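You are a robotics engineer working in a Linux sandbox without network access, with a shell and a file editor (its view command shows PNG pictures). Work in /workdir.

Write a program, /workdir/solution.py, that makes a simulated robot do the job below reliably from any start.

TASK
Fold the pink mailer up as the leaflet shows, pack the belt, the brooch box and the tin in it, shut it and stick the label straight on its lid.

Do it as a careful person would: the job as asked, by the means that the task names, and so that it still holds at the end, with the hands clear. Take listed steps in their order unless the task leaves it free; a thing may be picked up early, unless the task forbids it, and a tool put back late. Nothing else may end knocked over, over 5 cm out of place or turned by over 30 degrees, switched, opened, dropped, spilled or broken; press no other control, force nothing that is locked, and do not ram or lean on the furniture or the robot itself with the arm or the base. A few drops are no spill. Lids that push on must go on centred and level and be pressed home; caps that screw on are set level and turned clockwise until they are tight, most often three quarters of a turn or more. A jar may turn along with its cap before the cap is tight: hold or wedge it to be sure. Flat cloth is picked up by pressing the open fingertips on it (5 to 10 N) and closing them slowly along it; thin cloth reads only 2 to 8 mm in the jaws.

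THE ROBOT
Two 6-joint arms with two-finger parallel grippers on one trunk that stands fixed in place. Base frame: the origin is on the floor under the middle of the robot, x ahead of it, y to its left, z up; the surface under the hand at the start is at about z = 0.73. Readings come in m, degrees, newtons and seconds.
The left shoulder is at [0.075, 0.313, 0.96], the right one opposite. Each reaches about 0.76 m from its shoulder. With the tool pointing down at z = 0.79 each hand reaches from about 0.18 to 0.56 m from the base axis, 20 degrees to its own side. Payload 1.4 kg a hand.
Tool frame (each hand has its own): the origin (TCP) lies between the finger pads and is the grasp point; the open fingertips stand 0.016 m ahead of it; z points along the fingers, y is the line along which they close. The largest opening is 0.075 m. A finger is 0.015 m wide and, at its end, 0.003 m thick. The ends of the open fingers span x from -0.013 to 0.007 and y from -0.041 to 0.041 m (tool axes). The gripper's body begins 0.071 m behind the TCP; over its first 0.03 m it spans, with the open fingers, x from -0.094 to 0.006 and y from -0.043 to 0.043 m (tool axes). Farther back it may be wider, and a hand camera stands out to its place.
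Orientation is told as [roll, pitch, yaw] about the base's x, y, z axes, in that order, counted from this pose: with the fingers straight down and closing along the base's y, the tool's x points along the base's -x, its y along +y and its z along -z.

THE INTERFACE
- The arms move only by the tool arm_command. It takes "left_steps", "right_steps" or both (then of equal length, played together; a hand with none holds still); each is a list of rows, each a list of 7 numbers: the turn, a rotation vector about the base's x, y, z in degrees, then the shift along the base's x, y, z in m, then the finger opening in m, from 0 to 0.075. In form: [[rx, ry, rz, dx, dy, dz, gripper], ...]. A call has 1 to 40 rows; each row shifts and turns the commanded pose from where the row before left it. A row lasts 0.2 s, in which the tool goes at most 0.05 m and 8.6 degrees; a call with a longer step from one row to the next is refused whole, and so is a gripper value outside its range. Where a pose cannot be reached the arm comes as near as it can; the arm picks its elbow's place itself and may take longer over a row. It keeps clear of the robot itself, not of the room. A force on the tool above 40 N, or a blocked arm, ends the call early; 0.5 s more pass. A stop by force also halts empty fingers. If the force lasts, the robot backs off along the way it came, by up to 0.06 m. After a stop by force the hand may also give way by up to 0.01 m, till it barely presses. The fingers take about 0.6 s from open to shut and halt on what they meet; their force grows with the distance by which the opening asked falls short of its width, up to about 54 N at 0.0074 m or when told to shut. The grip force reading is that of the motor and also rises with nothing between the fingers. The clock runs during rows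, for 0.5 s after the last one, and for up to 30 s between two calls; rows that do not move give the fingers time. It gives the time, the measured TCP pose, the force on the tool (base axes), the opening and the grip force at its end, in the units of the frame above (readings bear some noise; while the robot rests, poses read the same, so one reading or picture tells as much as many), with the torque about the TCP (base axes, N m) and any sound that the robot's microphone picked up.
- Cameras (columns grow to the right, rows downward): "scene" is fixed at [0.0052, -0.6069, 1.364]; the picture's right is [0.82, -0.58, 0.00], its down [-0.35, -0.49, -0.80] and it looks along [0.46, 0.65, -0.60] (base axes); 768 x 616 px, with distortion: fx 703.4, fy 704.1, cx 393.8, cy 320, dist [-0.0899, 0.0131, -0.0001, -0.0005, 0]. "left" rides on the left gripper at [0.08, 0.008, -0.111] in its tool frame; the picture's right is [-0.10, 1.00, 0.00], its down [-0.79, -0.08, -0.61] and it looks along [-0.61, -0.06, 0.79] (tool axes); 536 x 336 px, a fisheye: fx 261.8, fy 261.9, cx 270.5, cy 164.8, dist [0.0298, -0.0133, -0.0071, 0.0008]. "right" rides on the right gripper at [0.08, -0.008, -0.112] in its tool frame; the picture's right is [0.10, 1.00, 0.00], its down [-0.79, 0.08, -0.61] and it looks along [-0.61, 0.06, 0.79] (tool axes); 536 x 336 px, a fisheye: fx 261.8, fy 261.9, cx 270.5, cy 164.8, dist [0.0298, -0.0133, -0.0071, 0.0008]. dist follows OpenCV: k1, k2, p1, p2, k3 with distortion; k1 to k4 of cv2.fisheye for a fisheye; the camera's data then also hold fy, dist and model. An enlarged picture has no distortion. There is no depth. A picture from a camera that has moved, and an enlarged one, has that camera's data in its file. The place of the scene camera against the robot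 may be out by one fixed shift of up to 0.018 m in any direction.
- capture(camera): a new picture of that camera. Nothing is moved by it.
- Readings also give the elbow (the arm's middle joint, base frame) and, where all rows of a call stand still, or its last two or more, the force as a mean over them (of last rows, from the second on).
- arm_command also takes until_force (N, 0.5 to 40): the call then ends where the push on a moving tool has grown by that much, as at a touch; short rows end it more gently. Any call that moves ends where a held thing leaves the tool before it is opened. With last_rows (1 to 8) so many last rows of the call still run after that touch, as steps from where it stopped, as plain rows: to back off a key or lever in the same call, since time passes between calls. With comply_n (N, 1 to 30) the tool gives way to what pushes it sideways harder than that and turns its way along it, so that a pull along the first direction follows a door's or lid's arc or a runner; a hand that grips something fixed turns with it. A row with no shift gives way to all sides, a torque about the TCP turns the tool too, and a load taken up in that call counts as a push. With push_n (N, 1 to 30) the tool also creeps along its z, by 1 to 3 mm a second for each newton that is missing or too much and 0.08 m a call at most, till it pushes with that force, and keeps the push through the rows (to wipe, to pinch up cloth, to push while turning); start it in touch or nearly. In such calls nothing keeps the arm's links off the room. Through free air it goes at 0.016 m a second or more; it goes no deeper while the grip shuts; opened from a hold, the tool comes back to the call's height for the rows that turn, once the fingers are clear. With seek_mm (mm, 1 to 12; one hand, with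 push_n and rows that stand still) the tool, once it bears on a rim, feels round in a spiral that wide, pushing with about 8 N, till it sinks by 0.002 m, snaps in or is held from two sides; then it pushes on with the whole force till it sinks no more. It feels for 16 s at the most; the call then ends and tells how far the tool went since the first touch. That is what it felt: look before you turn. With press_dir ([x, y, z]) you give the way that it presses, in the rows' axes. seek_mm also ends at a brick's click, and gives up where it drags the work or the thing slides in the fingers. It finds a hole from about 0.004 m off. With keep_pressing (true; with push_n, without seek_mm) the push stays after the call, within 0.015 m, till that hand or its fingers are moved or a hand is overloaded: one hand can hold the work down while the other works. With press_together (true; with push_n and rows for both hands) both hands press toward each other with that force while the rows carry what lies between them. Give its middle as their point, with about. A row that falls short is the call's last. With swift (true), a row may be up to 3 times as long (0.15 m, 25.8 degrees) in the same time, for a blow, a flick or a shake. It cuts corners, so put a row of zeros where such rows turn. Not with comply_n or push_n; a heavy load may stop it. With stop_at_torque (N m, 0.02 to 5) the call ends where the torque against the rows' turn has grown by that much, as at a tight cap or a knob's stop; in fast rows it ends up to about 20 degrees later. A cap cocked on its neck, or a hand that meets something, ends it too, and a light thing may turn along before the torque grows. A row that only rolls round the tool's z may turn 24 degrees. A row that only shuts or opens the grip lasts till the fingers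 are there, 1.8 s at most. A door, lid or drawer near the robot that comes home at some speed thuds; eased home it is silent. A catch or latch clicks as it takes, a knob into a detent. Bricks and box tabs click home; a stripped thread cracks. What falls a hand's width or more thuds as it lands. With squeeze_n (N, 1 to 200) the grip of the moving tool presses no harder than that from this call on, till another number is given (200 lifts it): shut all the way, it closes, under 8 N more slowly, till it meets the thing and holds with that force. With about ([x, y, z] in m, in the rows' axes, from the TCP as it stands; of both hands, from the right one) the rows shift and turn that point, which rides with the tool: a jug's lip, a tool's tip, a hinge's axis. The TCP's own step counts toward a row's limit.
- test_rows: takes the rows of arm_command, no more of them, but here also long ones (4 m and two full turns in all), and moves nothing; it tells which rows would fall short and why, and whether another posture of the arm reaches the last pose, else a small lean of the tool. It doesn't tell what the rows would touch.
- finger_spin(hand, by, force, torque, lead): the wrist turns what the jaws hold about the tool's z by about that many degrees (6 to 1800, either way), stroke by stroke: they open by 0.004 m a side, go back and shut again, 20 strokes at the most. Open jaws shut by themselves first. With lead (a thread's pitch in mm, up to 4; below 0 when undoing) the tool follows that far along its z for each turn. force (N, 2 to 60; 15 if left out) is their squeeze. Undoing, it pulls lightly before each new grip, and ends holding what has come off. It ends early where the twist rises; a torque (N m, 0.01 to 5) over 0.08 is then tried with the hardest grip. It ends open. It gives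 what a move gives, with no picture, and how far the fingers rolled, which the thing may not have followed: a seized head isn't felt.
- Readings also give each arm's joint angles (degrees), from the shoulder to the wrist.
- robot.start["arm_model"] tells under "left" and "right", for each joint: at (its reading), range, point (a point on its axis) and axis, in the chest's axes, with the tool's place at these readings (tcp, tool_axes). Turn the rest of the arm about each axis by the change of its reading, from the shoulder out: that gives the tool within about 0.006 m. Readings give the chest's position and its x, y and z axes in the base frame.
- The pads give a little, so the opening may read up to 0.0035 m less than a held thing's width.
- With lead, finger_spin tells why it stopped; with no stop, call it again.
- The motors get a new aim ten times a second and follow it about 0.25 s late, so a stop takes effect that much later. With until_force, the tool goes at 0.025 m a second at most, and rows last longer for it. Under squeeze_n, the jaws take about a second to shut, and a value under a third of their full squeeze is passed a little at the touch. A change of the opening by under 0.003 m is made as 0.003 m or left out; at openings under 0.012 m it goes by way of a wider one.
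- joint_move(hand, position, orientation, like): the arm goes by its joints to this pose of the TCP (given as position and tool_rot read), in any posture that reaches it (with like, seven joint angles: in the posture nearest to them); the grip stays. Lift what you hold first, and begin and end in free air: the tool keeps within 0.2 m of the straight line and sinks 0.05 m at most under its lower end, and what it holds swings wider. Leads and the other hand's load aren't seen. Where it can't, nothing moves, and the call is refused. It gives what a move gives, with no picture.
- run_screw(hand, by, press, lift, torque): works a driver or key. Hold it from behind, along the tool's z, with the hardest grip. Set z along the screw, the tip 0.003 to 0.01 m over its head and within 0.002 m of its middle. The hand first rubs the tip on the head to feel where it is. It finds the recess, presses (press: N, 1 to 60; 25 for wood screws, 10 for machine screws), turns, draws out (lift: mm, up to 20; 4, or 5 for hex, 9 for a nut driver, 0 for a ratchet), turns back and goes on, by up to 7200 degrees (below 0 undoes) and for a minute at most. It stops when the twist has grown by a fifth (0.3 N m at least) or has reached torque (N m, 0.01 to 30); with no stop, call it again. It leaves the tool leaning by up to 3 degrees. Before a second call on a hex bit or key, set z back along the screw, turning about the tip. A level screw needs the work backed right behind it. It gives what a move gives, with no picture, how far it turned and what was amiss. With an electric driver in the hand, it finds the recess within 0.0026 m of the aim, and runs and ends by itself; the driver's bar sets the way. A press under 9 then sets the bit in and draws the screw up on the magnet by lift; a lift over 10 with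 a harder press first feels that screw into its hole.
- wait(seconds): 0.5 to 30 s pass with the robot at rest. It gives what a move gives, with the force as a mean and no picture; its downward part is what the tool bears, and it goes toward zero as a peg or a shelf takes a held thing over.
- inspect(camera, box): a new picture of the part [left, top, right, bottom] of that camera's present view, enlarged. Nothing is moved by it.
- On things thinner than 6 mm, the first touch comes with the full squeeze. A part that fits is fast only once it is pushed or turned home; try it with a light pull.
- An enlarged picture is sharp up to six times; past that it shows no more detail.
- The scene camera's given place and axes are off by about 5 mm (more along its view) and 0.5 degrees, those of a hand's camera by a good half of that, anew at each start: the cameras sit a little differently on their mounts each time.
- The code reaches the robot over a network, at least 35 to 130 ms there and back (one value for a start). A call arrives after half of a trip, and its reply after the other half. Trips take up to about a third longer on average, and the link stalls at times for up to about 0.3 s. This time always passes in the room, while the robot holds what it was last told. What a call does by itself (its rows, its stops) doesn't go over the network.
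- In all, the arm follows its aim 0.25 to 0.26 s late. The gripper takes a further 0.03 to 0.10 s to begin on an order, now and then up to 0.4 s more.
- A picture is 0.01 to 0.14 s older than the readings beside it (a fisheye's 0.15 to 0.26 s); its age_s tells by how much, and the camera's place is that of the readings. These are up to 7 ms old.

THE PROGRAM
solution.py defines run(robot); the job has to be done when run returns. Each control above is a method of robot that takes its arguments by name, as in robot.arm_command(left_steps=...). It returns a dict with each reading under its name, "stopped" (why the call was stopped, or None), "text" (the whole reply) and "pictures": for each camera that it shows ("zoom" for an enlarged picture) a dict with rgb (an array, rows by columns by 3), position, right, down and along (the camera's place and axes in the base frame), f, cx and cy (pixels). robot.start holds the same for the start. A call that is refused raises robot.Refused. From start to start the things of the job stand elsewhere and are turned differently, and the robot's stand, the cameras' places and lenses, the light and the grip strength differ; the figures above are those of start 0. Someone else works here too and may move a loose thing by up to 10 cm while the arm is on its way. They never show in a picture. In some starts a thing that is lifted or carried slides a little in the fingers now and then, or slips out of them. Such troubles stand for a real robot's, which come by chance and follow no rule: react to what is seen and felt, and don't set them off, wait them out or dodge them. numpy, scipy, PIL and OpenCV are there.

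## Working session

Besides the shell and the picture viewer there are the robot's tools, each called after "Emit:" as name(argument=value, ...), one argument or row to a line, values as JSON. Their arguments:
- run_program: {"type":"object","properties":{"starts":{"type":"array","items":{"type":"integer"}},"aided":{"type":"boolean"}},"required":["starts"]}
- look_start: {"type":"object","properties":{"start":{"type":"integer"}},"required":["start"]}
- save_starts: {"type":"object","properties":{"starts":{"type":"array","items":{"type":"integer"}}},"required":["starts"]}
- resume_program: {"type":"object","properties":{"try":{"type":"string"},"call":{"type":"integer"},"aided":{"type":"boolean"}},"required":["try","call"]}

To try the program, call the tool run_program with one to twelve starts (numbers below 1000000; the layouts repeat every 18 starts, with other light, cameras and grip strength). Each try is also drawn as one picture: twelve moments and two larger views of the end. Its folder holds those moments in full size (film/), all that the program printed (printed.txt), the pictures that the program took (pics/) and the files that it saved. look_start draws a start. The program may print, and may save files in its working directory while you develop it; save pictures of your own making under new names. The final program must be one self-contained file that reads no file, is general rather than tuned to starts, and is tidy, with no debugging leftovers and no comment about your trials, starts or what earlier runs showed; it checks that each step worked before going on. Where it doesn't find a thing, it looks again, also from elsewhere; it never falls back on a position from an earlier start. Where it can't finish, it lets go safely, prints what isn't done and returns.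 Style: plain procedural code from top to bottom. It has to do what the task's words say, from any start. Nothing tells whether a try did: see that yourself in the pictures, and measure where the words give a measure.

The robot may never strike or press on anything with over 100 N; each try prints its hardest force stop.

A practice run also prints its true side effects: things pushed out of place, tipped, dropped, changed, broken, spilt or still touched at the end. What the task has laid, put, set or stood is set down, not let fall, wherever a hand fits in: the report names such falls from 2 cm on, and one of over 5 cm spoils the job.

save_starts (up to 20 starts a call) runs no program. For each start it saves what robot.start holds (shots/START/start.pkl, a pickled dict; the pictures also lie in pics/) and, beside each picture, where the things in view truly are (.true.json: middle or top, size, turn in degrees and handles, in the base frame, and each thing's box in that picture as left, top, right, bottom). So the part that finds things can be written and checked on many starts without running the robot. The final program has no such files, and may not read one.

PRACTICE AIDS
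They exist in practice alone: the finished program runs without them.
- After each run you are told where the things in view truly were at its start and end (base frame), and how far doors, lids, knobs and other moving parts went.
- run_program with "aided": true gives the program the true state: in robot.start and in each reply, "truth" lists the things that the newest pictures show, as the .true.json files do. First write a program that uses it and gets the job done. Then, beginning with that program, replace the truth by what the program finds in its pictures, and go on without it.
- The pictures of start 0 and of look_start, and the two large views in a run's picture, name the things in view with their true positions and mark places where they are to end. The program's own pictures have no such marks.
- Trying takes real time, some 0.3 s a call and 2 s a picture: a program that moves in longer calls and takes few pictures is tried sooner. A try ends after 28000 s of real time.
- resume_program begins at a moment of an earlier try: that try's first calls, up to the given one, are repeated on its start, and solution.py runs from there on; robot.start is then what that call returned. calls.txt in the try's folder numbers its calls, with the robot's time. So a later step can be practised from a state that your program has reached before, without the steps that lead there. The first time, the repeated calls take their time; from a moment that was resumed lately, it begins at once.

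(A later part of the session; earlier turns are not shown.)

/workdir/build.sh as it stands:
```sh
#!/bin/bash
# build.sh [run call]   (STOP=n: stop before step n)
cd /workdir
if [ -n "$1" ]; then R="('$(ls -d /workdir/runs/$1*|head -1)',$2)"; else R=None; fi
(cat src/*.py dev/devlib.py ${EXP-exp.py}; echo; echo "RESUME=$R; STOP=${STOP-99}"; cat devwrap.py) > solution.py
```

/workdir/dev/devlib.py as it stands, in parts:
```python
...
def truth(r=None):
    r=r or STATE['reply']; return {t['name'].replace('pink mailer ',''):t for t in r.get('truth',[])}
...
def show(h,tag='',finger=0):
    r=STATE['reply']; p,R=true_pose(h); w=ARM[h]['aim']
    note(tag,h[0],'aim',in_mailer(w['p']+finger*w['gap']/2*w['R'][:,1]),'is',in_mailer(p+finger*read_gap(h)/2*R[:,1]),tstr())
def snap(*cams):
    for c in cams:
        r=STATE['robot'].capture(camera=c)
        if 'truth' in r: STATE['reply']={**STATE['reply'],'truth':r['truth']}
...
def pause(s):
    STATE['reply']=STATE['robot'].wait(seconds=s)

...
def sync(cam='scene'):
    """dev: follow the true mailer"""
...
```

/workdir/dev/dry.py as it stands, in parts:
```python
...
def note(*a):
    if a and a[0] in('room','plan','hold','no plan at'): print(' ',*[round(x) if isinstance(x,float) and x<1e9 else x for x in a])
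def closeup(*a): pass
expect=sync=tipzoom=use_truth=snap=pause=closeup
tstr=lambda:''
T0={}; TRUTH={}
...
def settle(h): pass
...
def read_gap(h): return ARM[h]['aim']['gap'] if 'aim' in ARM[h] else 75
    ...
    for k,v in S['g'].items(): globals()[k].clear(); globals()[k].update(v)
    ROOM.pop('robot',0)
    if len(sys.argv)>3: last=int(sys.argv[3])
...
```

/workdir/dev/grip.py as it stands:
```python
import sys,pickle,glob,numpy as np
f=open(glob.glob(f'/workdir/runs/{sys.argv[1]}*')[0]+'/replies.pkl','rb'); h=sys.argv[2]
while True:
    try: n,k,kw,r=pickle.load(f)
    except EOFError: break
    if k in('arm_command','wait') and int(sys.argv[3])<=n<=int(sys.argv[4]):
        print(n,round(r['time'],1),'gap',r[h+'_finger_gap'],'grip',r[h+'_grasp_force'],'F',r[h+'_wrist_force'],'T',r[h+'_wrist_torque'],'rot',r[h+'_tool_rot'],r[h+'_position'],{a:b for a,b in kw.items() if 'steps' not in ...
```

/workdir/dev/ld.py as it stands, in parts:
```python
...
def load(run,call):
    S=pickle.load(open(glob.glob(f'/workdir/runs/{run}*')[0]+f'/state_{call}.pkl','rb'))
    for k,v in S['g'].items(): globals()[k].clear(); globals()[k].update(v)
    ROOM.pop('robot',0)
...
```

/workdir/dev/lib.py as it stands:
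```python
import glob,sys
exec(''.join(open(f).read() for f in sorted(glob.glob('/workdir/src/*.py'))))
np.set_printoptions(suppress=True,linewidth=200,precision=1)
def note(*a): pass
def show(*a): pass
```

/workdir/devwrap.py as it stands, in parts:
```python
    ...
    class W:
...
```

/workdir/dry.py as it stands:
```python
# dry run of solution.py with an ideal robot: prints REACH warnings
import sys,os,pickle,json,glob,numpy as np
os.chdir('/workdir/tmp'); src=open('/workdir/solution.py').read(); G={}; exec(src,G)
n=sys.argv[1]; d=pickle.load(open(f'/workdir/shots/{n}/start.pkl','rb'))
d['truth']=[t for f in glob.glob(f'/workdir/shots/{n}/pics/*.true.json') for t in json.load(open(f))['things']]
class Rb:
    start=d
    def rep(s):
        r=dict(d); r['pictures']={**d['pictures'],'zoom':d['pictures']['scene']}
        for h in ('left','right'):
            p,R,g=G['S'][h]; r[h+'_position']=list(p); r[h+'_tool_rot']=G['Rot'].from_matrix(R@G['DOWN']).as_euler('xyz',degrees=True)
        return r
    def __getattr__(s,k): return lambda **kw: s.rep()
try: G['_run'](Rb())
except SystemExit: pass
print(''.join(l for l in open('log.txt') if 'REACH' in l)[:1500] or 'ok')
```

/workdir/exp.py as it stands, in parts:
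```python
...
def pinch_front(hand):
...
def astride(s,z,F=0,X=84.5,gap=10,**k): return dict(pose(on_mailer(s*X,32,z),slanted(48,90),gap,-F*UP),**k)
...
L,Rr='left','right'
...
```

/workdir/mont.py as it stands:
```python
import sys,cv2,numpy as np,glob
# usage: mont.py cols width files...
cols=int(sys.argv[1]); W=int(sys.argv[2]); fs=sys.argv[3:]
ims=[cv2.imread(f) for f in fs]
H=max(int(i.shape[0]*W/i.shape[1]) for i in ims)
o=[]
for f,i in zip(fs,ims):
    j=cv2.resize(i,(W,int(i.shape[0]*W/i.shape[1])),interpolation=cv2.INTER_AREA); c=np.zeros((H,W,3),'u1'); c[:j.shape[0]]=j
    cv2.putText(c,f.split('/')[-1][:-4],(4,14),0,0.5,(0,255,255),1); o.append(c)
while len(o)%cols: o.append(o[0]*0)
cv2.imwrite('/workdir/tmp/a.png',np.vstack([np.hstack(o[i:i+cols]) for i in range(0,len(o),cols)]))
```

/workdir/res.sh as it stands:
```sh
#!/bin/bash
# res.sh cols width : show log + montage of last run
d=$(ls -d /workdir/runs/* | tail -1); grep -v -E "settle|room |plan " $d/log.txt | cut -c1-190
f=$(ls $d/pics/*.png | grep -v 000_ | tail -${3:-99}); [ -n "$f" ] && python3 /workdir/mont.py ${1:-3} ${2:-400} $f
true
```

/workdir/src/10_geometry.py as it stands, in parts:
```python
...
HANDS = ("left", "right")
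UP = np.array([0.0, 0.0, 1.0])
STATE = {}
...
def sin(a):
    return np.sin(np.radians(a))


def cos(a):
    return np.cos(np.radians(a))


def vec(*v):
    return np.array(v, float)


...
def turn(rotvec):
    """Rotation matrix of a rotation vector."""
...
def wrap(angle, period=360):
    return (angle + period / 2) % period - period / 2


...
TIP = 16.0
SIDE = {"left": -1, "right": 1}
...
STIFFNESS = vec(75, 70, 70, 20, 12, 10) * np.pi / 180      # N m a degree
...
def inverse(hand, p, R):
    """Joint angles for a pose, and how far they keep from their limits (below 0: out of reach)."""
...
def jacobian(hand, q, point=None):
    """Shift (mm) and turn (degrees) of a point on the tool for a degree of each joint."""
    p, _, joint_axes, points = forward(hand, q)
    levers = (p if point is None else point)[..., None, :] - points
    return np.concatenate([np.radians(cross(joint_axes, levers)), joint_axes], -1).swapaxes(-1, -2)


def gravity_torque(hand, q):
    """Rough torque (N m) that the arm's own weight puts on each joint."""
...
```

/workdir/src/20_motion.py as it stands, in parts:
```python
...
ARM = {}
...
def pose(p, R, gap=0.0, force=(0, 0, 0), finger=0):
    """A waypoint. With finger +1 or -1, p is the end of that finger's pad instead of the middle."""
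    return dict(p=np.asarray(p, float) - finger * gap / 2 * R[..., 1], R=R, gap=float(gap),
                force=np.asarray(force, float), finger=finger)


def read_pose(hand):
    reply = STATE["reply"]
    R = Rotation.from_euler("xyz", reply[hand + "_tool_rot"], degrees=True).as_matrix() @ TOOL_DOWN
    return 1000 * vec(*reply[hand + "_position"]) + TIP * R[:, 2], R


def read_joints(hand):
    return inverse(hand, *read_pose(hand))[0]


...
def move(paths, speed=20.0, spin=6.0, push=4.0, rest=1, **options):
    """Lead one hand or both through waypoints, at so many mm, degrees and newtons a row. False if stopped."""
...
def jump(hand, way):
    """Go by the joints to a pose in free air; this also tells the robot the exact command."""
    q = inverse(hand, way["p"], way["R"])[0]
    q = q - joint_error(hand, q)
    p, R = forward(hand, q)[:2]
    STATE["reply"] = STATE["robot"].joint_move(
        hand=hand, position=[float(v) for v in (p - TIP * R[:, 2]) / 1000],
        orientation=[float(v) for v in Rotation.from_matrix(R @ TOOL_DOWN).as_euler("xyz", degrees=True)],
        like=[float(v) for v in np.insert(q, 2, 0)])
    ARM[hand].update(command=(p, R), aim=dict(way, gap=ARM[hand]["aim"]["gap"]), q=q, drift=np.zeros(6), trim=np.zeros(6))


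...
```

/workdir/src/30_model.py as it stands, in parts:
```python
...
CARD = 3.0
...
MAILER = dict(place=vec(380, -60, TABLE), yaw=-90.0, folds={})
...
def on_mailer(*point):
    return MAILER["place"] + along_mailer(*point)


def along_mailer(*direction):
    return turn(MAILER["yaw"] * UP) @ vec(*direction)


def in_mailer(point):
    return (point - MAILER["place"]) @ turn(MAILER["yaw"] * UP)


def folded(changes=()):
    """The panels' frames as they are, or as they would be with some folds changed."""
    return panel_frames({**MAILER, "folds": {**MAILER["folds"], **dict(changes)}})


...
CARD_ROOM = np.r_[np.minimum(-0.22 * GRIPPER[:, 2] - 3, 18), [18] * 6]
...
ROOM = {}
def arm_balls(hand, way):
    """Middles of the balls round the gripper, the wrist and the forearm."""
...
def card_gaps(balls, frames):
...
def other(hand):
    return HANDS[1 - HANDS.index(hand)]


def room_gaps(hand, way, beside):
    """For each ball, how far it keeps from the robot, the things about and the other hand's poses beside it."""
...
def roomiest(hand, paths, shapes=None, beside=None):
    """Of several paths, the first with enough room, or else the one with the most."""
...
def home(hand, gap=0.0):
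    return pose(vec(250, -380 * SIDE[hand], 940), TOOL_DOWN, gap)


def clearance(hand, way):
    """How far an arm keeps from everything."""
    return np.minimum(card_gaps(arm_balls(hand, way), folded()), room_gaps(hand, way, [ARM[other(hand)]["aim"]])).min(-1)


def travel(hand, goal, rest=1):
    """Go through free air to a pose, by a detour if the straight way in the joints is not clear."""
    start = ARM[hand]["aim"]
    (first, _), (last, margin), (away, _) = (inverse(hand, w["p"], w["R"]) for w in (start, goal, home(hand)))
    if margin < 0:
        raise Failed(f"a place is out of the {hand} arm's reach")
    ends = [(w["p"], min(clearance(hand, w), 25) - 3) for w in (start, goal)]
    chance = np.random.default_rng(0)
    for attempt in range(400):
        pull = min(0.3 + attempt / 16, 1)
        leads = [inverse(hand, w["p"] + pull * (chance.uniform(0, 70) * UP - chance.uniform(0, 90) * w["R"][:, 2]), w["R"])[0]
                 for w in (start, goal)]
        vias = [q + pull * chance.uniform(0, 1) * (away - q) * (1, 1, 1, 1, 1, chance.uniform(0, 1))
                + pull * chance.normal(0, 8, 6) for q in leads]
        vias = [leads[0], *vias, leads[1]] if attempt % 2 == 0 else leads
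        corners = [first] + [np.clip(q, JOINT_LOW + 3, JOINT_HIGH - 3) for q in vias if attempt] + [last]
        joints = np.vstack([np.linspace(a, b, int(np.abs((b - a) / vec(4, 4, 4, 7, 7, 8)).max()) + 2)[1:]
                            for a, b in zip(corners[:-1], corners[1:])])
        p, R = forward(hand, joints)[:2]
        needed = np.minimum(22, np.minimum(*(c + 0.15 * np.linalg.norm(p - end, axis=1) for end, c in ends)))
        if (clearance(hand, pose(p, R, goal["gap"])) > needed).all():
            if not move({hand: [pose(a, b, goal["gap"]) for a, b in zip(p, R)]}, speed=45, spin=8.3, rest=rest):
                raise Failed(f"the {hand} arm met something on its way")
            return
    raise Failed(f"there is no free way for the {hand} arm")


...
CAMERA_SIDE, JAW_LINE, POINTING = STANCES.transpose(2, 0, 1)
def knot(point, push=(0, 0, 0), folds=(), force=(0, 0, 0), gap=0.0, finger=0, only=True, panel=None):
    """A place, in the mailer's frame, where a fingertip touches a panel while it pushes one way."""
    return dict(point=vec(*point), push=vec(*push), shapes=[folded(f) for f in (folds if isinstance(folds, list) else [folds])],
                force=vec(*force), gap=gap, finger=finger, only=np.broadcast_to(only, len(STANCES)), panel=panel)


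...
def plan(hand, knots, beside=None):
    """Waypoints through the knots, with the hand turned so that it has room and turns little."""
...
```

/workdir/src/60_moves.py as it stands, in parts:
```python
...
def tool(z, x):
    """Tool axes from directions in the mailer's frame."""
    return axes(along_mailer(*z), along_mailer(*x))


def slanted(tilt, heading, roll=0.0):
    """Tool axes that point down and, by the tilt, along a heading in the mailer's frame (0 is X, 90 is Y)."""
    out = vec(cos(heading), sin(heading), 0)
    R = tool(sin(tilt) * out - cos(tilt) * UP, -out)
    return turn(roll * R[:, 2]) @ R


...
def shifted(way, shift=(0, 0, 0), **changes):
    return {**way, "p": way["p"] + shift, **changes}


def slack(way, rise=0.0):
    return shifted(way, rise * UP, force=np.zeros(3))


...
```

```bash
cd /workdir; python3 - <<'E'
s=open('src/30_model.py').read()
s=s.replace('''def clearance(hand, way):
    """How far an arm keeps from everything."""
    return np.minimum(card_gaps(arm_balls(hand, way), folded()), room_gaps(hand, way, [ARM[other(hand)]["aim"]])).min(-1)


def travel(hand, goal, rest=1):''','''def clearance(hand, way, bulk=0.0):
    """How far an arm keeps from everything, with a thing of some bulk at its fingertips."""
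    gaps = np.minimum(card_gaps(arm_balls(hand, way), folded()), room_gaps(hand, way, [ARM[other(hand)]["aim"]]))
    return (gaps - bulk * (CARD_ROOM < 0)).min(-1)


def travel(hand, goal, rest=1, bulk=0.0):''')
s=s.replace("min(clearance(hand, w), 25) - 3","min(clearance(hand, w, bulk), 25) - 3")
s=s.replace('''(clearance(hand, pose(p, R, goal["gap"])) > needed)''','''(clearance(hand, pose(p, R, goal["gap"]), bulk) > needed)''')
s=s.replace('''[pose(a, b, goal["gap"]) for a, b in zip(p, R)]''','''[dict(goal, p=a, R=b) for a, b in zip(p, R)]''')
open('src/30_model.py','w').write(s)
E
cat > exp2.py <<'E'

THINGS={}
def press_home(hand):
    s=SIDE[hand]
    move({hand:[astride(s,16,0,83,18),astride(s,11,20,83,18)]},speed=3,push=4,rest=2,squeeze_n=200); closeup(); show(hand,'home')
def pack(name,width,tilt,X,Y,push=0,square=False):
    hand='left'; place,yaw=THINGS[name]
    R=slanted(tilt,90); ahead=along_mailer(0,1,0); lift=6.0
    spins=[wrap(yaw-MAILER['yaw']+a) for a in (0,180)] if square else sorted(range(-180,180,15),key=abs)
    def pick(a):
        T=turn(a*UP); w=pose(place+lift*UP+T@ahead*tilt/12,T@R,75)
        return [shifted(w,50*UP),w]
    tray=ROOM.pop('tray'); path=roomiest(hand,[pick(a) for a in spins]); ROOM['tray']=tray
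    travel(hand,path[0],rest=0); move({hand:shifted(path[1],18*UP)},speed=12); settle(hand); snap(hand)
    move({hand:path[1]},speed=4,rest=0); held=shifted(path[1],gap=width,shut=0)
    move({hand:held},rest=5,squeeze_n=20); snap(hand); show(hand,f'grip {read_gap(hand):.1f} {STATE["reply"].get(hand+"_grasp_force")}')
    move({hand:shifted(held,45*UP)},speed=10,rest=0)
    down=dict(held,p=on_mailer(X,Y+tilt/12,CARD+lift),R=R)
    travel(hand,shifted(down,along_mailer(0,-8,85)),bulk=24); settle(hand); snap(hand); show(hand,f'over {read_gap(hand):.1f}')
    move({hand:[shifted(down,55*UP),shifted(down,8*UP)]},speed=8,rest=0); move({hand:shifted(down,-1*UP,force=-2*UP)},speed=2,push=1); snap(hand); show(hand,'down'); things()
    free=pose(down['p'],R,width+6)
    move({hand:[free,free,shifted(free,24*UP)]},speed=6,rest=0,squeeze_n=200)
    if push:
        s=np.sign(push); w=pose(on_mailer(X-s*(width/2+11),Y+tilt/12,CARD+30),R)
        end=shifted(w,along_mailer(push-X+s*8,0,-23))
        move({hand:[shifted(free,24*UP,gap=0),w]},speed=10,rest=0); move({hand:[shifted(w,-23*UP),end]},speed=5); snap(hand); show(hand,'pushed')
        move({hand:shifted(end,along_mailer(-s*6,0,0))},rest=0)
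    move({hand:shifted(ARM[hand]['aim'],along_mailer(0,-6,65))},speed=12,rest=0); snap(hand); things()
def things():
    T=truth(); note(*[f"{n}{in_mailer(1000*vec(*T[n]['centre'])).round()} {T[n]['yaw']:.0f} t{T[n]['tilt']}" for n in('belt','brooch box','tin') if n in T])
def find_things():
    T=truth(STATE['robot'].start)
    for n in('belt','brooch box','tin'):
        THINGS[n]=(1000*vec(*T[n]['centre'])+T0.get('d',0)*vec(1,1,0)-vec(0,0,8+730-MAILER['place'][2]),T[n]['yaw'])
def s_pack():
    find_things()
    pack('belt',52,36,-20,20,-47); pack('brooch box',50,38,20,24,46,True); pack('tin',46,23,0,-12); travel(L,home(L)); sync(); closeup(130); things()
def sweep(hand,name,at,top,lead,dwell=3,count=13):
    knots=lead+[at(a) for a in np.linspace(0,top,count)]
    path=plan(hand,knots); n=len(lead)
    travel(hand,path[0],rest=0); move({hand:path[1:n]},speed=8,rest=0)
    move({hand:path[n:n+count//2]},speed=8); closeup(); show(hand,name)
    move({hand:path[n+count//2:]},speed=8); pause(dwell); closeup(); show(hand,name)
    return [slack(w) for w in path[:n+count//2-1:-1]]
def on_panel(name,x,y):
    R,t=folded()[name]; return in_mailer(R@vec(x,y,0)+t)
def panel_axes(name):
    return (turn(-MAILER['yaw']*UP)@folded()[name][0]).T
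def pinch_lid(hand):
    s=SIDE[hand]; X,U,N=panel_axes('lid')
    def path(pitch,y,flip):
        R=tool(-s*cos(pitch)*X-sin(pitch)*U,flip*U); w=pose(on_mailer(*on_panel('lid',s*58,y)),R,36)
        return [shifted(w,-82*R[:,2]),shifted(w,-40*R[:,2]),w]
    bare={k:v for k,v in folded({'tuck':100}).items() if k not in('lid',hand+' lid wing')}
    p=roomiest(hand,[path(pitch,y,f) for pitch,y in((22,146),(30,143),(38,140)) for f in (1,-1)],[bare])
    travel(hand,p[0],rest=0); settle(hand); move({hand:p[1:]},speed=10); settle(hand)
    move({hand:shifted(p[2],gap=3.0,shut=0)},rest=3,squeeze_n=200); closeup(); show(hand,f'pinched {read_gap(hand):.1f}')
    return p
def fold_tuck(hand,top=168):
    s=SIDE[hand]; X,U,N=panel_axes('lid'); hinge=on_panel('lid',s*40,218.5)
    def at(a,r=44,away=0,F=2.5,rise=0):
        out,push=cos(a)*U+sin(a)*N,-sin(a)*U+cos(a)*N
        return knot(hinge+r*out-(1.5+away)*push+rise*s*X,push,{'tuck':a},F*push,only=POINTING@push>-0.5,panel='tuck')
    back=sweep(hand,'tuck',at,top,[at(0,75,18,0,30),at(0,44,15,0)])
    move({hand:back+[shifted(back[-1],along_mailer(s*15,0,30))]},speed=12,rest=0)
    MAILER['folds']['tuck']=97
def fold_wing(hand,top=162):
    s=SIDE[hand]; name=hand+' lid wing'; X,U,N=panel_axes('lid'); X=s*X; hinge=on_panel('lid',s*77.5,168)
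    def at(a,r=42,away=0,F=1.5,rise=0):
        out,push=cos(a)*X+sin(a)*N,-sin(a)*X+cos(a)*N
        return knot(hinge+r*out-(1.5+away)*push+rise*UP,push,{name:a},F*push,only=POINTING@push>-0.5,panel=name)
    back=sweep(hand,name,at,top,[at(0,70,15,0,20),at(0,60,14,0),at(0,44,12,0)])
    move({hand:back+[shifted(back[-1],along_mailer(s*25,0,20))]},speed=12,rest=0)
    MAILER['folds'][name]=93
def s_tuck():
    STATE['p']=pinch_lid(Rr); fold_tuck(L); sync()
def s_lwing():
    fold_wing(L); sync()
    p=STATE['p']; move({Rr:[p[2],*p[::-1]]},speed=12,rest=0); sync()
def s_rwing():
    pinch_front(L); fold_wing(Rr); sync()
STEPS=STEPS+[s_pack,s_tuck,s_lwing,s_rwing]
E
sed -i "s#^tstr=lambda:''#tstr=lambda:''\ndef truth(r=None): return {t['name']:t for t in __import__('json').load(open(glob.glob('/workdir/shots/13/**/*scene*.true.json',recursive=True)[0]))['things']} if r else {}#" dev/dry.py
sed -i "s#    ROOM.pop('robot',0)#    STATE['robot']=Rb()#" dev/dry.py
export EXP="exp.py exp2.py"; time python3 dev/dry.py 052 520 2>&1 | cut -c1-200
```

```text
-- s_pack
  room left 0.0
    worst p[-294.  -47.   62.] tilt36 head45 cam-135 gap75 ik20 room31 +hands31 cardshort-63@[ 4.  2. -3.]
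  !! ['left'] [array([-294.2,  -46.5,   12. ])] -2
  !! ['left'] [array([-294.2,  -46.5,   12. ])] -2
  room left 0.0
    worst p[-303.   34.   62.] tilt38 head98 cam-82 gap75 ik28 room65 +hands65 cardshort-62@[ 4.  2. -3.]
  !! ['left'] [array([-303. ,   34.4,   12. ])] -2
  !! ['left'] [array([-303. ,   34.4,   12. ])] -2
  room left 0.0
    worst p[-308.  113.   62.] tilt23 head90 cam-90 gap75 ik66 room166 +hands166 cardshort-64@[ 4.  2. -3.]
  !! ['left'] [array([-307.8,  113.1,   12. ])] -2
  !! ['left'] [array([-307.8,  113.1,   12. ])] -2
-- s_tuck
  room right 18.784815856008574
    worst p[58. 57. 87.] tilt52 head-179 cam179 gap36 ik14 room16 +hands16 cardshort-13@[-30.  -5. -30.]
  plan left 30
    0 p[-70.  84. 241.] tilt34 head-0 cam145 gap0 ik23 room239 +hands147 cardshort-33@[-7. -2. -3.]
    14 p[-40.  42. 125.] tilt34 head15 cam145 gap0 ik38 room173 +hands92 cardshort1@[ -4.  10. -55.]
-- s_lwing
  plan left 53
    0 p[-148.   79.  135.] tilt66 head-0 cam-77 gap0 ik20 room80 +hands80 cardshort-26@[ 4.  2. -3.]
    15 p[-39.  39. 116.] tilt66 head30 cam-47 gap0 ik17 room94 +hands92 cardshort0@[-30.  -5. -30.]
-- s_rwing
  room left 54.13954130984182
    worst p[-38. -54.  81.] tilt38 head0 cam180 gap45 ik47 room101 +hands101 cardshort6@[-43.  14. -70.]
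  plan right 43
    0 p[148.  77. 135.] tilt45 head-165 cam-165 gap0 ik20 room39 +hands39 cardshort-25@[ 4. -2. -3.]
    15 p[ 39.  39. 116.] tilt56 head165 cam-149 gap0 ik14 room54 +hands54 cardshort1@[-30.   5. -30.]
real	0m14.304s
user	0m16.854s
sys	0m1.620s
```

```bash
cd /workdir; EXP="exp.py exp2.py" ./build.sh 052 520
```

```text
(no output)
```

Emit:
resume_program(
  try="052_start13",
  call=520,
  aided=true,
)

```text
start 13: the program ran to its end; ended at 940 s after 218 calls; force stops 0; side effects: order box front is still touched; order box right dust is still touched; picture: runs/055_start13/film.png
truly, at the start (base frame, m): pink mailer middle [0.347, -0.066, 0.731], turned -88.0 degrees; belt middle [0.309, 0.276, 0.744], turned -87.0 degrees; pink mailer inside top [0.351, -0.066, 0.733], turned -88.0 degrees; brooch box middle [0.389, 0.281, 0.744], turned -83.0 degrees; tin middle [0.469, 0.285, 0.744], turned -87.0 degrees; label middle [0.414, -0.302, 0.805], turned -121.0 degrees; pink mailer front wall middle [0.263, -0.068, 0.731], turned to 0.0 degrees (shut 90.0, open 0.0); pink mailer back wall middle [0.432, -0.064, 0.731], turned to -0.0 degrees (shut 90.0, open 0.0); pink mailer right outer wall middle [0.35, -0.185, 0.731], turned to -0.0 degrees (shut 90.0, open 0.0); pink mailer right front ear middle [0.267, -0.177, 0.731], turned to -0.0 degrees (shut 90.0, open 0.0); pink mailer left outer wall middle [0.344, 0.053, 0.731], turned to -0.0 degrees (shut 90.0, open 0.0); pink mailer left front ear middle [0.261, 0.041, 0.731], turned to -0.0 degrees (shut 90.0, open 0.0); pink mailer right wall top middle [0.351, -0.219, 0.731], turned to 0.0 degrees (shut 90.0, open 0.0); pink mailer right back ear middle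 [0.433, -0.172, 0.731], turned to 0.0 degrees (shut 90.0, open 0.0); pink mailer left back ear middle [0.427, 0.045, 0.731], turned to 0.0 degrees (shut 90.0, open 0.0); pink mailer left wall top middle [0.343, 0.087, 0.731], turned to 0.0 degrees (shut 90.0, open 0.0)
truly, at the end (base frame, m): pink mailer middle [0.349, -0.013, 0.733], turned -94.0 degrees; belt middle [0.37, 0.03, 0.743], turned -47.0 degrees; pink mailer inside top [0.353, -0.013, 0.735], turned -94.0 degrees; brooch box middle [0.372, -0.058, 0.743], turned -87.0 degrees; tin middle [0.332, -0.005, 0.742], turned -91.0 degrees; label middle [0.414, -0.302, 0.805], turned -121.0 degrees; pink mailer right lid wing middle [0.378, -0.114, 0.847], turned to 17.6 degrees (shut 90.0, open 0.0); pink mailer front wall middle [0.295, -0.009, 0.762], turned to 91.2 degrees (shut 90.0, open 0.0); pink mailer left inner wall middle [0.354, 0.068, 0.765], turned to 99.3 degrees (shut 90.0, open 0.0); pink mailer left wall top middle [0.354, 0.072, 0.795], turned to 80.0 degrees (shut 90.0, open 0.0); pink mailer left outer wall middle [0.355, 0.075, 0.764], turned to 89.6 degrees (shut 90.0, open 0.0); pink mailer right wall top middle [0.341, -0.098, 0.795], turned to 81.8 degrees (shut 90.0, open 0.0); pink mailer left lid wing middle [0.375, 0.065, 0.844], turned to 83.5 degrees (shut 90.0, open 0.0); pink mailer back wall middle [0.402, -0.017, 0.765], turned to 91.3 degrees (shut 90.0, open 0.0); pink mailer lid middle [0.391, -0.016, 0.848], turned to 6.3 degrees (shut 90.0, open 0.0); pink mailer tuck flap middle [0.369, -0.014, 0.922], turned to 22.2 degrees (shut 90.0, open 0.0)
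truly, parts that move: pink mailer front wall turns from 90 (shut) to 0 (open) degrees: 0 at the start, 0 to 91.2 on the way, 91.2 at the end; pink mailer back wall turns from 90 (shut) to 0 (open) degrees: -0 at the start, -0 to 91.3 on the way, 91.3 at the end; pink mailer right outer wall turns from 90 (shut) to 0 (open) degrees: -0 at the start, -0 to 89.6 on the way, 89.6 at the end; pink mailer right front ear turns from 90 (shut) to 0 (open) degrees: -0 at the start, -0 to 89.5 on the way, 89.5 at the end; pink mailer left outer wall turns from 90 (shut) to 0 (open) degrees: -0 at the start, -0 to 89.6 on the way, 89.6 at the end; pink mailer left front ear turns from 90 (shut) to 0 (open) degrees: -0 at the start, -0 to 89.5 on the way, 89.5 at the end; pink mailer right wall top turns from 90 (shut) to 0 (open) degrees: 0 at the start, 0 to 81.8 on the way, 81.8 at the end; pink mailer right back ear turns from 90 (shut) to 0 (open) degrees: 0 at the start, 0 to 0 on the way, 0 at the end
```

```bash
cd /workdir; ./res.sh 4 380 12 | sed -E 's/ ([lr](be|fe|iw|ow|wt)|fw)=-?[0-9]+//g'
```

```text
520 ===== 11 s_pack
536 grip 50.9 16.6 l aim [-294.2  -46.5   12. ] is [-294.5  -49.3   10.8] M[353 -21 731] -90 t0 bw=89 llw=1
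547 over 50.9 l aim [-20.  15.  94.] is [-19.6  15.2  94.1] M[353 -21 731] -90 t0 bw=89 llw=1 tf=1
552 down l aim [-20.  23.   8.] is [-19.1  22.6   9.9] M[355 -21 732] -91 t0 bw=89 l=-1
552 belt[-21.  18.  11.] -44 t1 brooch box[-303.   28.   14.] -83 t0 tin[-309.  107.   14.] -87 t0
559 pushed l aim [-18.  23.  10.] is [-14.6  23.5   9.5] M[356 -21 731] -91 t0 bw=89 l=-2
564 belt[-45.  21.  11.] -45 t0 brooch box[-303.   28.   14.] -83 t0 tin[-309.  107.   14.] -87 t0
578 grip 49.4 16.4 l aim [-303.    34.4   12. ] is [-302.8   30.3    7.8] M[357 -21 731] -91 t0 bw=89 llw=1
587 over 49.4 l aim [20.  19.2 94. ] is [19.5 19.5 93.9] M[357 -21 731] -91 t0 bw=89 l=-1 tf=1
592 down l aim [20.  27.2  8. ] is [19.2 23.9  7.3] M[357 -22 731] -91 t0 bw=89 l=-1
592 belt[-45.  22.  11.] -45 t0 brooch box[17. 24. 11.] -91 t1 tin[-309.  107.   14.] -87 t0
599 pushed l aim [18.  27.2 10. ] is [19.2 27.4  8.4] M[358 -23 731] -90 t0 bw=89 l=-1
604 belt[-44.  23.  11.] -45 t0 brooch box[44. 30. 11.] -83 t0 tin[-309.  107.   14.] -87 t0
622 grip 44.8 16.2 l aim [-307.8  113.1   12. ] is [-307.9  110.7    6.8] M[358 -23 731] -90 t0 bw=89 llw=1
635 over 44.8 l aim [ -0.  -18.1  94. ] is [  0.3 -17.7  95.6] M[358 -23 731] -90 t0 bw=89 l=-1
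640 down l aim [ -0.  -10.1   8. ] is [ -3.7 -12.9   6.7] M[358 -23 731] -90 t0 bw=89
640 belt[-44.  23.  11.] -45 t0 brooch box[44. 30. 11.] -83 t0 tin[ -6. -15.  11.] -87 t2
645 belt[-44.  23.  11.] -45 t0 brooch box[44. 30. 11.] -83 t0 tin[ -6. -15.  11.] -87 t0
648 sync M[358 -23 731] -90 t0 llw=1
649 belt[-46.  18.  11.] -45 t0 brooch box[42. 25. 11.] -83 t0 tin[ -8. -20.  11.] -87 t0
649 ===== 12 s_tuck
672 pinched 2.3 r aim [58.  56.6 87.5] is [58.7 57.  87. ] M[361 -15 731] -90 t0 bw=89 llw=1 rlw=1 tf=1
679 tuck l aim [-40.   18.4 185.8] is [-33.3  40.5 194.4] M[358 -15 731] -88 t0 bw=90 llw=1 l=2 rlw=2 tf=18
683 tuck l aim [-40.   41.8 124.5] is [-28.8  68.6 146.9] M[358 -15 732] -88 t0 bw=90 llw=1 l=1 rlw=2 tf=45
686 sync M[349 -10 732] -87 t0 bw=91 llw=1 rlw=2 tf=29
686 ===== 13 s_lwing
695 left lid wing l aim [-97.8  16.2 115.4] is [-94.3  15.8 112.5] M[349 -11 732] -87 t0 bw=90 llw=70 rlw=3
699 left lid wing l aim [-39.2  35.3 115.5] is [-36.9  35.5 112.9] M[355  -8 732] -91 t1 llw=147 l=-1 rlw=-1 tf=23
702 sync M[355  -8 732] -90 t1 bw=90 llw=85 l=-1 rlw=-1
705 sync M[355  -8 731] -90 t0 llw=85 l=-1 tf=23
705 ===== 14 s_rwing
722 pinched 2.7 l aim [-38. -54.  36.] is [-37.2 -54.3  36. ] M[356  -9 732] -90 t0 bw=90 llw=85 l=-1
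731 right lid wing r aim [ 98.6  18.  115.9] is [101.5  35.1 117.4] M[355  -9 733] -91 t2 llw=84 l=8 rlw=18
735 right lid wing r aim [ 38.9  37.5 115.7] is [ 48.9  68.5 129.7] M[356  -7 732] -90 t0 bw=91 llw=85 l=12 rlw=14 tf=22
738 sync M[349 -13 733] -94 t2 bw=91 llw=84 l=6 rlw=18 tf=22
738 ===== 15 
```

View /workdir/tmp/a.png

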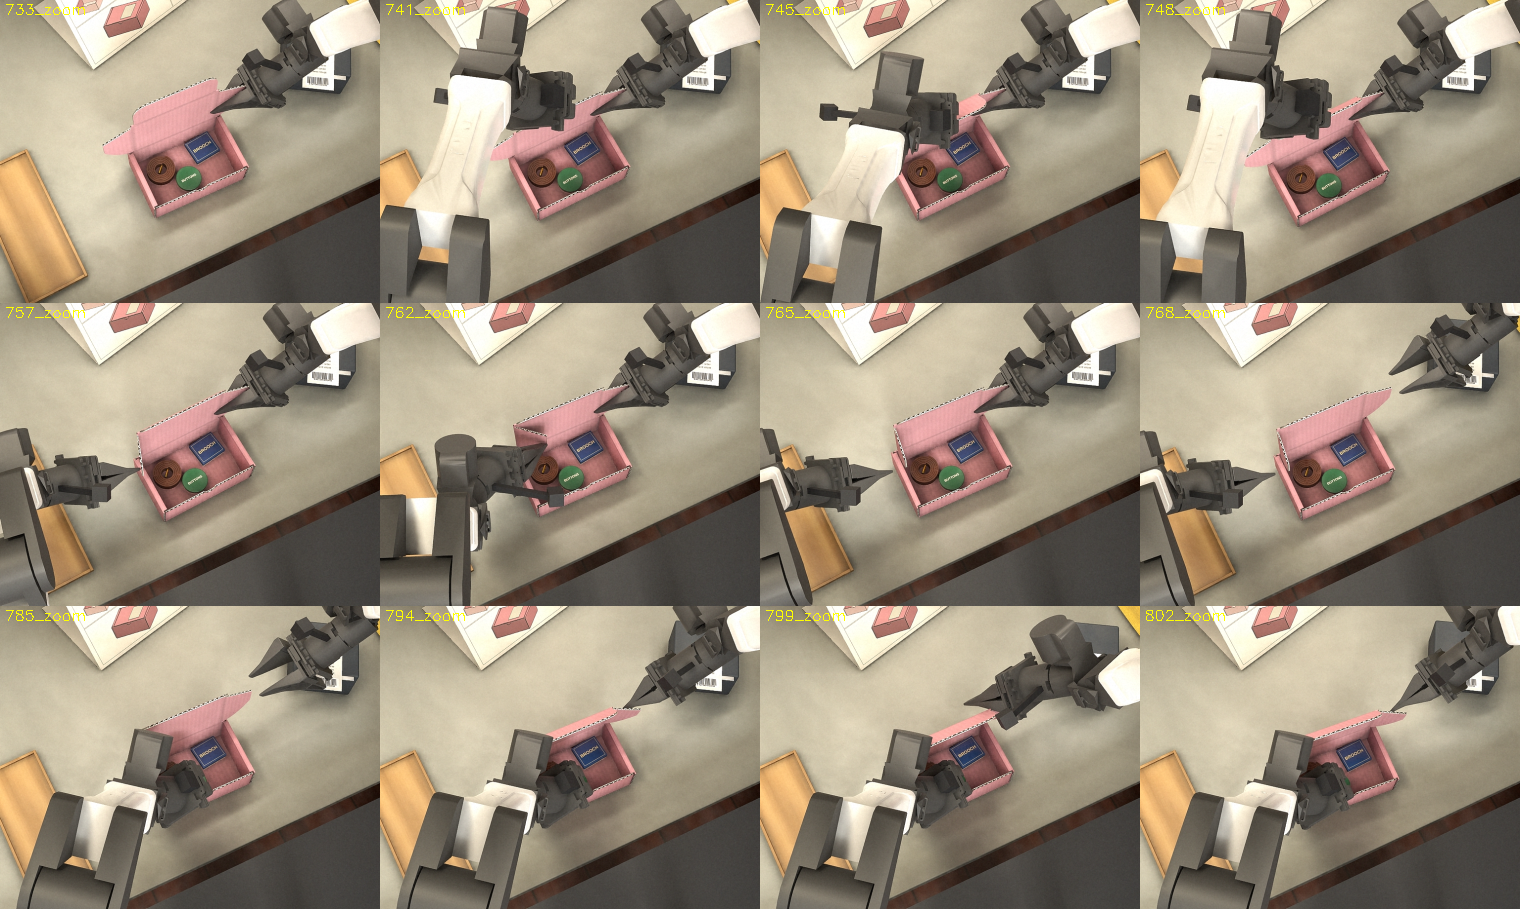

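```bash
cd /workdir; python3 dev/grip.py 055 left 672 686 | cut -c1-150; python3 dev/grip.py 055 right 672 686 | cut -c1-150; V=1 EXP="exp.py exp2.py" python3 dev/dry.py 055 649 13 | cut -c1-120; python3 mont.py 2 700 runs/055*/pics/741_zoom.png runs/055*/pics/745_zoom.png
```

```text
674 842.0 gap 0.0 grip 41.6 F [-1.9, 1.3, -1.4] T [0.03, 0.0, 0.01] rot [18.2, -30.9, -125.8] [0.4442, 0.052, 0.9839] {} 
676 844.1 gap 0.0 grip 41.4 F [-3.4, 2.4, -1.7] T [0.01, -0.01, 0.0] rot [9.0, -34.8, -123.2] [0.441, 0.0222, 0.9543] {} 
678 847.5 gap 0.0 grip 41.5 F [4.2, 1.1, 4.7] T [-0.07, -0.04, 0.03] rot [14.8, -33.5, -126.1] [0.4005, 0.0209, 0.9394] {} 
681 851.5 gap 0.0 grip 41.5 F [-0.4, 1.6, 4.3] T [-0.08, 0.21, 0.01] rot [31.6, -23.7, -128.6] [0.4266, 0.0158, 0.8902] {} 
682 855.1 gap 0.0 grip 41.5 F [-0.3, 0.4, 2.8] T [-0.01, 0.23, -0.01] rot [31.6, -23.7, -128.6] [0.4267, 0.0158, 0.8902] {'seconds': 3} 
685 858.5 gap 0.0 grip 42.2 F [1.3, -1.6, -1.8] T [-0.01, -0.07, 0.08] rot [11.9, -34.1, -125.1] [0.3858, 0.0373, 0.9526] {} 
674 842.0 gap 0.0023 grip 57.3 F [0.7, -0.8, 2.7] T [0.04, -0.01, 0.03] rot [-0.6, 51.9, -90.2] [0.4151, -0.093, 0.828] {} 
676 844.1 gap 0.0023 grip 57.6 F [0.6, -1.4, 3.4] T [0.06, -0.02, 0.03] rot [-0.6, 51.9, -90.2] [0.4151, -0.0929, 0.828] {} 
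678 847.5 gap 0.0023 grip 56.9 F [-2.3, -1.5, 2.7] T [0.0, -0.36, 0.1] rot [2.4, 51.9, -86.0] [0.4125, -0.0918, 0.828] {} 
681 851.5 gap 0.0023 grip 57.1 F [-1.3, -0.9, 3.6] T [-0.05, -0.19, 0.13] rot [2.1, 51.9, -86.3] [0.4126, -0.0916, 0.828] {} 
682 855.1 gap 0.0023 grip 56.9 F [-1.2, -1.7, 2.7] T [0.03, -0.21, 0.17] rot [2.1, 51.9, -86.3] [0.4126, -0.0915, 0.828] {'seconds': 3} 
685 858.5 gap 0.0023 grip 57.1 F [-1.2, -0.3, 3.7] T [-0.25, -0.13, 0.1] rot [-0.1, 52.1, -87.6] [0.4073, -0.0873, 0.8279] {} 
-- s_tuck
  room right 25.341122622411085
    worst p[58. 57. 87.] tilt52 head-179 cam179 gap36 ik15 room15 +hands15 cardshort-13@[-30.  -5. -30.]
  plan left 30
    0 p[-70.  84. 241.] tilt34 head-0 cam145 gap0 ik23 room240 +hands147 cardshort-33@[-7. -2. -3.]
    1 p[-40.  80. 210.] tilt34 head-15 cam147 gap0 ik14 room245 +hands106 cardshort-12@[-13.  -2. -10.]
    2 p[-40.  65. 210.] tilt34 head-15 cam147 gap0 ik16 room242 +hands106 cardshort-0@[ -5.  -2. -10.]
    3 p[-40.  54. 210.] tilt34 head-15 cam147 gap0 ik18 room238 +hands107 cardshort-2@[-7. -2. -3.]
    4 p[-40.  42. 207.] tilt34 head-15 cam147 gap0 ik20 room233 +hands108 cardshort-3@[-7. -2. -3.]
    5 p[-40.  32. 202.] tilt34 head-15 cam147 gap0 ik23 room227 +hands108 cardshort-4@[ 4. -2. -3.]
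    6 p[-40.  24. 195.] tilt34 head-15 cam147 gap0 ik26 room222 +hands107 cardshort-4@[ 4. -2. -3.]
    7 p[-40.  18. 186.] tilt34 head-15 cam147 gap0 ik29 room217 +hands106 cardshort-4@[ 4. -2. -3.]
    8 p[-40.  15. 176.] tilt34 head-15 cam147 gap0 ik32 room211 +hands104 cardshort-4@[ 4. -2. -3.]
    9 p[-40.  14. 165.] tilt34 head-15 cam147 gap0 ik33 room201 +hands102 cardshort-3@[ 4. -2. -3.]
    10 p[-40.  15. 155.] tilt34 head-15 cam147 gap0 ik33 room192 +hands99 cardshort-3@[ 4.  2. -3.]
    11 p[-40.  19. 145.] tilt34 head-15 cam147 gap0 ik33 room183 +hands97 cardshort-3@[ 4.  2. -3.]
    12 p[-40.  25. 137.] tilt34 head-0 cam145 gap0 ik36 room178 +hands100 cardshort-3@[ 4.  2. -3.]
    13 p[-40.  32. 130.] tilt34 head15 cam145 gap0 ik38 room178 +hands96 cardshort-3@[ 4.  2. -3.]
    14 p[-40.  42. 125.] tilt34 head15 cam145 gap0 ik37 room173 +hands92 cardshort1@[ -4.  10. -55.]
```

View /workdir/tmp/a.png

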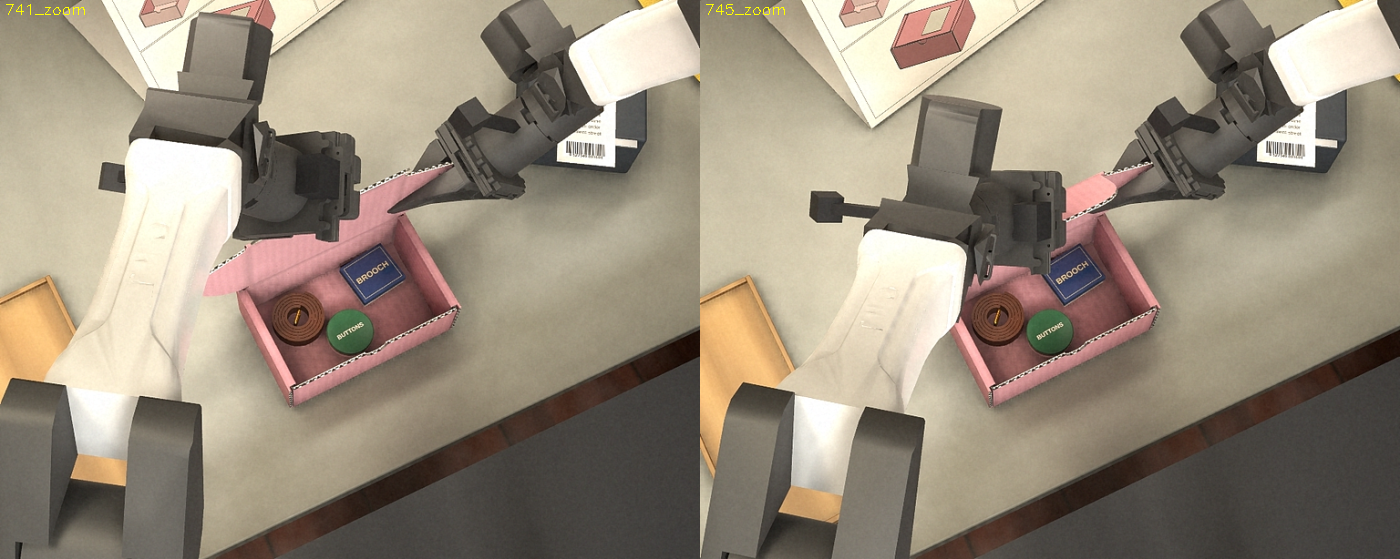

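```bash
cd /workdir; cat > dev/lag.py <<'E'
# lag.py RUN first hand : commanded minus read joint angles for each call from a saved state on
import sys,pickle
exec(open('/workdir/dev/lib.py').read())
d=glob.glob(f'/workdir/runs/{sys.argv[1]}*')[0]; S=pickle.load(open(f'{d}/state_{sys.argv[2]}.pkl','rb')); h=sys.argv[3]
p,R=S['g']['ARM'][h]['command']; t=p-TIP*R[:,2]; f=open(d+'/replies.pkl','rb')
while True:
    try: n,k,kw,r=pickle.load(f)
    except EOFError: break
    if k=='arm_command' and int(sys.argv[2])<n<=int(sys.argv[4]):
        for s in kw.get(h+'_steps',[]): R=turn(vec(*s[:3]))@R; t=t+1000*vec(*s[3:6])
        STATE['reply']=r; q=read_joints(h); c=inverse(h,t+TIP*R[:,2],R)[0]
        J=jacobian(h,q); tau=(c-q)*STIFFNESS; W=np.linalg.solve(np.degrees(J[:3]).T@np.eye(3)/1000 if 0 else np.c_[np.degrees(J[:3]).T/1000,J[3:].T],tau)
        print(n,'q',q.round(),'cmd-q',(c-q).round(1),'push',W[:3],W[3:].round(2).tolist(),'read',r[h+'_wrist_force'],r[h+'_wrist_torque'])
E
python3 dev/lag.py 055 649 left 700 | tail -14
```

```text
665 q [-19.  -5. 115.  71.  88. -19.] cmd-q [-0.4  0.2 -0.5  0.3  0.3 -0.4] push [1.8 3.  2.4] [-0.57, 0.51, 0.04] read [0.9, 0.8, 0.3] [-0.02, 0.01, -0.02]
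667 q [-19.  -5. 115.  71.  88. -19.] cmd-q [-0.4  0.2 -0.5  0.3  0.3 -0.4] push [1.8 3.2 2.4] [-0.6, 0.52, 0.04] read [0.1, 0.9, 1.5] [-0.03, 0.03, 0.02]
669 q [-19.  -5. 115.  71.  88. -19.] cmd-q [-0.4  0.2 -0.5  0.3  0.3 -0.4] push [1.8 3.2 2.4] [-0.6, 0.52, 0.04] read [-0.8, 0.3, 0.7] [-0.04, 0.01, -0.02]
671 q [-19.  -5. 116.  71.  88. -19.] cmd-q [-0.4  0.2 -0.5  0.3  0.3 -0.4] push [2.  3.2 2.5] [-0.6, 0.56, 0.04] read [-1.1, 0.4, -0.3] [-0.02, -0.02, -0.02]
674 q [ 26.  27.  73.  65.  58. -90.] cmd-q [-0.4 -0.  -0.3  0.4 -0.6 -1.1] push [3.6 0.9 2.4] [0.2, 1.02, -0.79] read [-1.9, 1.3, -1.4] [0.03, 0.0, 0.01]
676 q [ 29.  39.  60.  73.  55. -89.] cmd-q [-0.4  0.1 -0.3  1.  -0.5 -0.8] push [ 5.9 -0.1  3.3] [0.61, 1.64, -1.13] read [-3.4, 2.4, -1.7] [0.01, -0.01, 0.0]
678 q [ 32.  24.  87.  54.  57. -85.] cmd-q [ 0.7  0.5  2.   4.6 -0.7  0.3] push [-7.6  3.7 -2.2] [-0.28, -0.48, -0.02] read [4.2, 1.1, 4.7] [-0.07, -0.04, 0.03]
681 q [ 35.  20. 109.  18.  68. -80.] cmd-q [-0.3  0.7  1.3  2.4  0.3 -0.8] push [-1.6  3.5 -1.6] [-0.16, -0.05, -0.38] read [-0.4, 1.6, 4.3] [-0.08, 0.21, 0.01]
685 q [ 31.  22.  87.  60.  56. -87.] cmd-q [-0.3 -0.6 -0.4  2.8 -0.9 -0.4] push [2.8 2.3 5.6] [0.6, 1.46, -1.08] read [1.3, -1.6, -1.8] [-0.01, -0.07, 0.08]
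688 q [-14.  21. 109.  57.  48.  53.] cmd-q [-0.6 -0.1 -0.6  0.9 -0.1 -0.6] push [2.3 5.1 2.9] [-0.34, 0.76, -0.99] read [4.7, 1.6, -1.0] [0.1, 0.04, -0.04]
690 q [ -2.  38. 105.  37.  32.  60.] cmd-q [-0.3  0.3 -0.2  1.  -0.3 -0.8] push [3.3 4.3 0.4] [-0.3, 0.79, -1.75] read [-1.2, 0.2, 2.0] [0.03, 0.0, 0.0]
692 q [  2.  40. 109.  26.  32.  68.] cmd-q [-0.4 -1.  -0.1  1.4  0.2 -0.8] push [-1.1  4.   5. ] [0.8, 0.3, -0.76] read [2.3, 1.8, -0.8] [-0.01, 0.01, 0.02]
694 q [  7.  31. 127.  10.  33.  77.] cmd-q [-0.  -0.6 -0.4  2.4 -0.6 -1.6] push [3.  6.6 5.7] [1.09, 1.14, -2.59] read [1.0, 1.7, -2.1] [0.01, -0.01, -0.03]
697 q [ 22.  24. 144. -37.  60.  98.] cmd-q [-0.6 -1.3 -0.1 -0.   0.3 -0.5] push [-1.6  3.8  6.8] [1.08, 0.35, -0.05] read [0.6, 0.7, -0.8] [0.04, 0.04, -0.01]
```

```bash
cd /workdir; cat > dev/stiff.py <<'E'
import sys,pickle
exec(open('/workdir/dev/lib.py').read())
D={h:[] for h in HANDS}
for run in sys.argv[1:]:
    d=glob.glob(f'/workdir/runs/{run}*')[0]; f=open(d+'/replies.pkl','rb'); n0=pickle.load(f)[0]
    S=pickle.load(open(f'{d}/state_{n0}.pkl','rb')); C={h:S['g']['ARM'][h]['command'] for h in HANDS}; C={h:[p-TIP*R[:,2],R] for h,(p,R) in C.items()}; last={}
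    while True:
        try: n,k,kw,r=pickle.load(f)
        except EOFError: break
        if k=='joint_move': break
        if k!='arm_command': continue
        STATE['reply']=r
        for h in HANDS:
            if h+'_steps' not in kw: continue
            if r['stopped']: p,R=read_pose(h); C[h]=[p-TIP*R[:,2],R]; continue
            for s in kw[h+'_steps']: C[h]=[C[h][0]+1000*vec(*s[3:6]),turn(vec(*s[:3]))@C[h][1]]
            t,R=C[h]; q=read_joints(h); c=inverse(h,t+TIP*R[:,2],R)[0]; p,Rr=read_pose(h)
            J=jacobian(h,q,p-TIP*Rr[:,2]); tau=-(np.degrees(J[:3]).T@vec(*r[h+'_wrist_force'])/1000+J[3:].T@vec(*r[h+'_wrist_torque']))
            D[h].append((c-q,tau,np.sign(np.round(q-last.get(h,q),0)),gravity_torque(h,q),np.any(kw[h+'_steps'][-1][:6]))); last[h]=q
import matplotlib; matplotlib.use('Agg'); import matplotlib.pyplot as P
fig,A=P.subplots(2,6,figsize=(15,5.5))
for i,h in enumerate(HANDS):
    lag,tau,sg,g,mv=(np.array(x) for x in zip(*D[h]))
    for j in range(6):
        A[i,j].scatter(tau[:,j],lag[:,j],c=sg[:,j],s=8,cmap='brg'); x=np.array([tau[:,j].min(),tau[:,j].max()]); A[i,j].plot(x,x/STIFFNESS[j],'k',lw=0.5); A[i,j].grid()
        X=np.c_[tau[:,j],sg[:,j],g[:,j]*(j>0),np.ones(len(g))]; b=np.linalg.lstsq(X,lag[:,j],rcond=None)[0]
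        print(h,j,'K %.1f fric %.2f grav %.2f const %.2f res %.2f'%(57.3/b[0],*b[1:],(X@b-lag[:,j]).std()))
P.tight_layout(); P.savefig('/workdir/tmp/a.png',dpi=90)
E
python3 dev/stiff.py 036 037 045 049 050 052 055
```

```text
Traceback (most recent call last):
  File "/workdir/dev/stiff.py", line 20, in <module>
    import matplotlib; matplotlib.use('Agg'); import matplotlib.pyplot as P
    ^^^^^^^^^^^^^^^^^
ModuleNotFoundError: No module named 'matplotlib'
```

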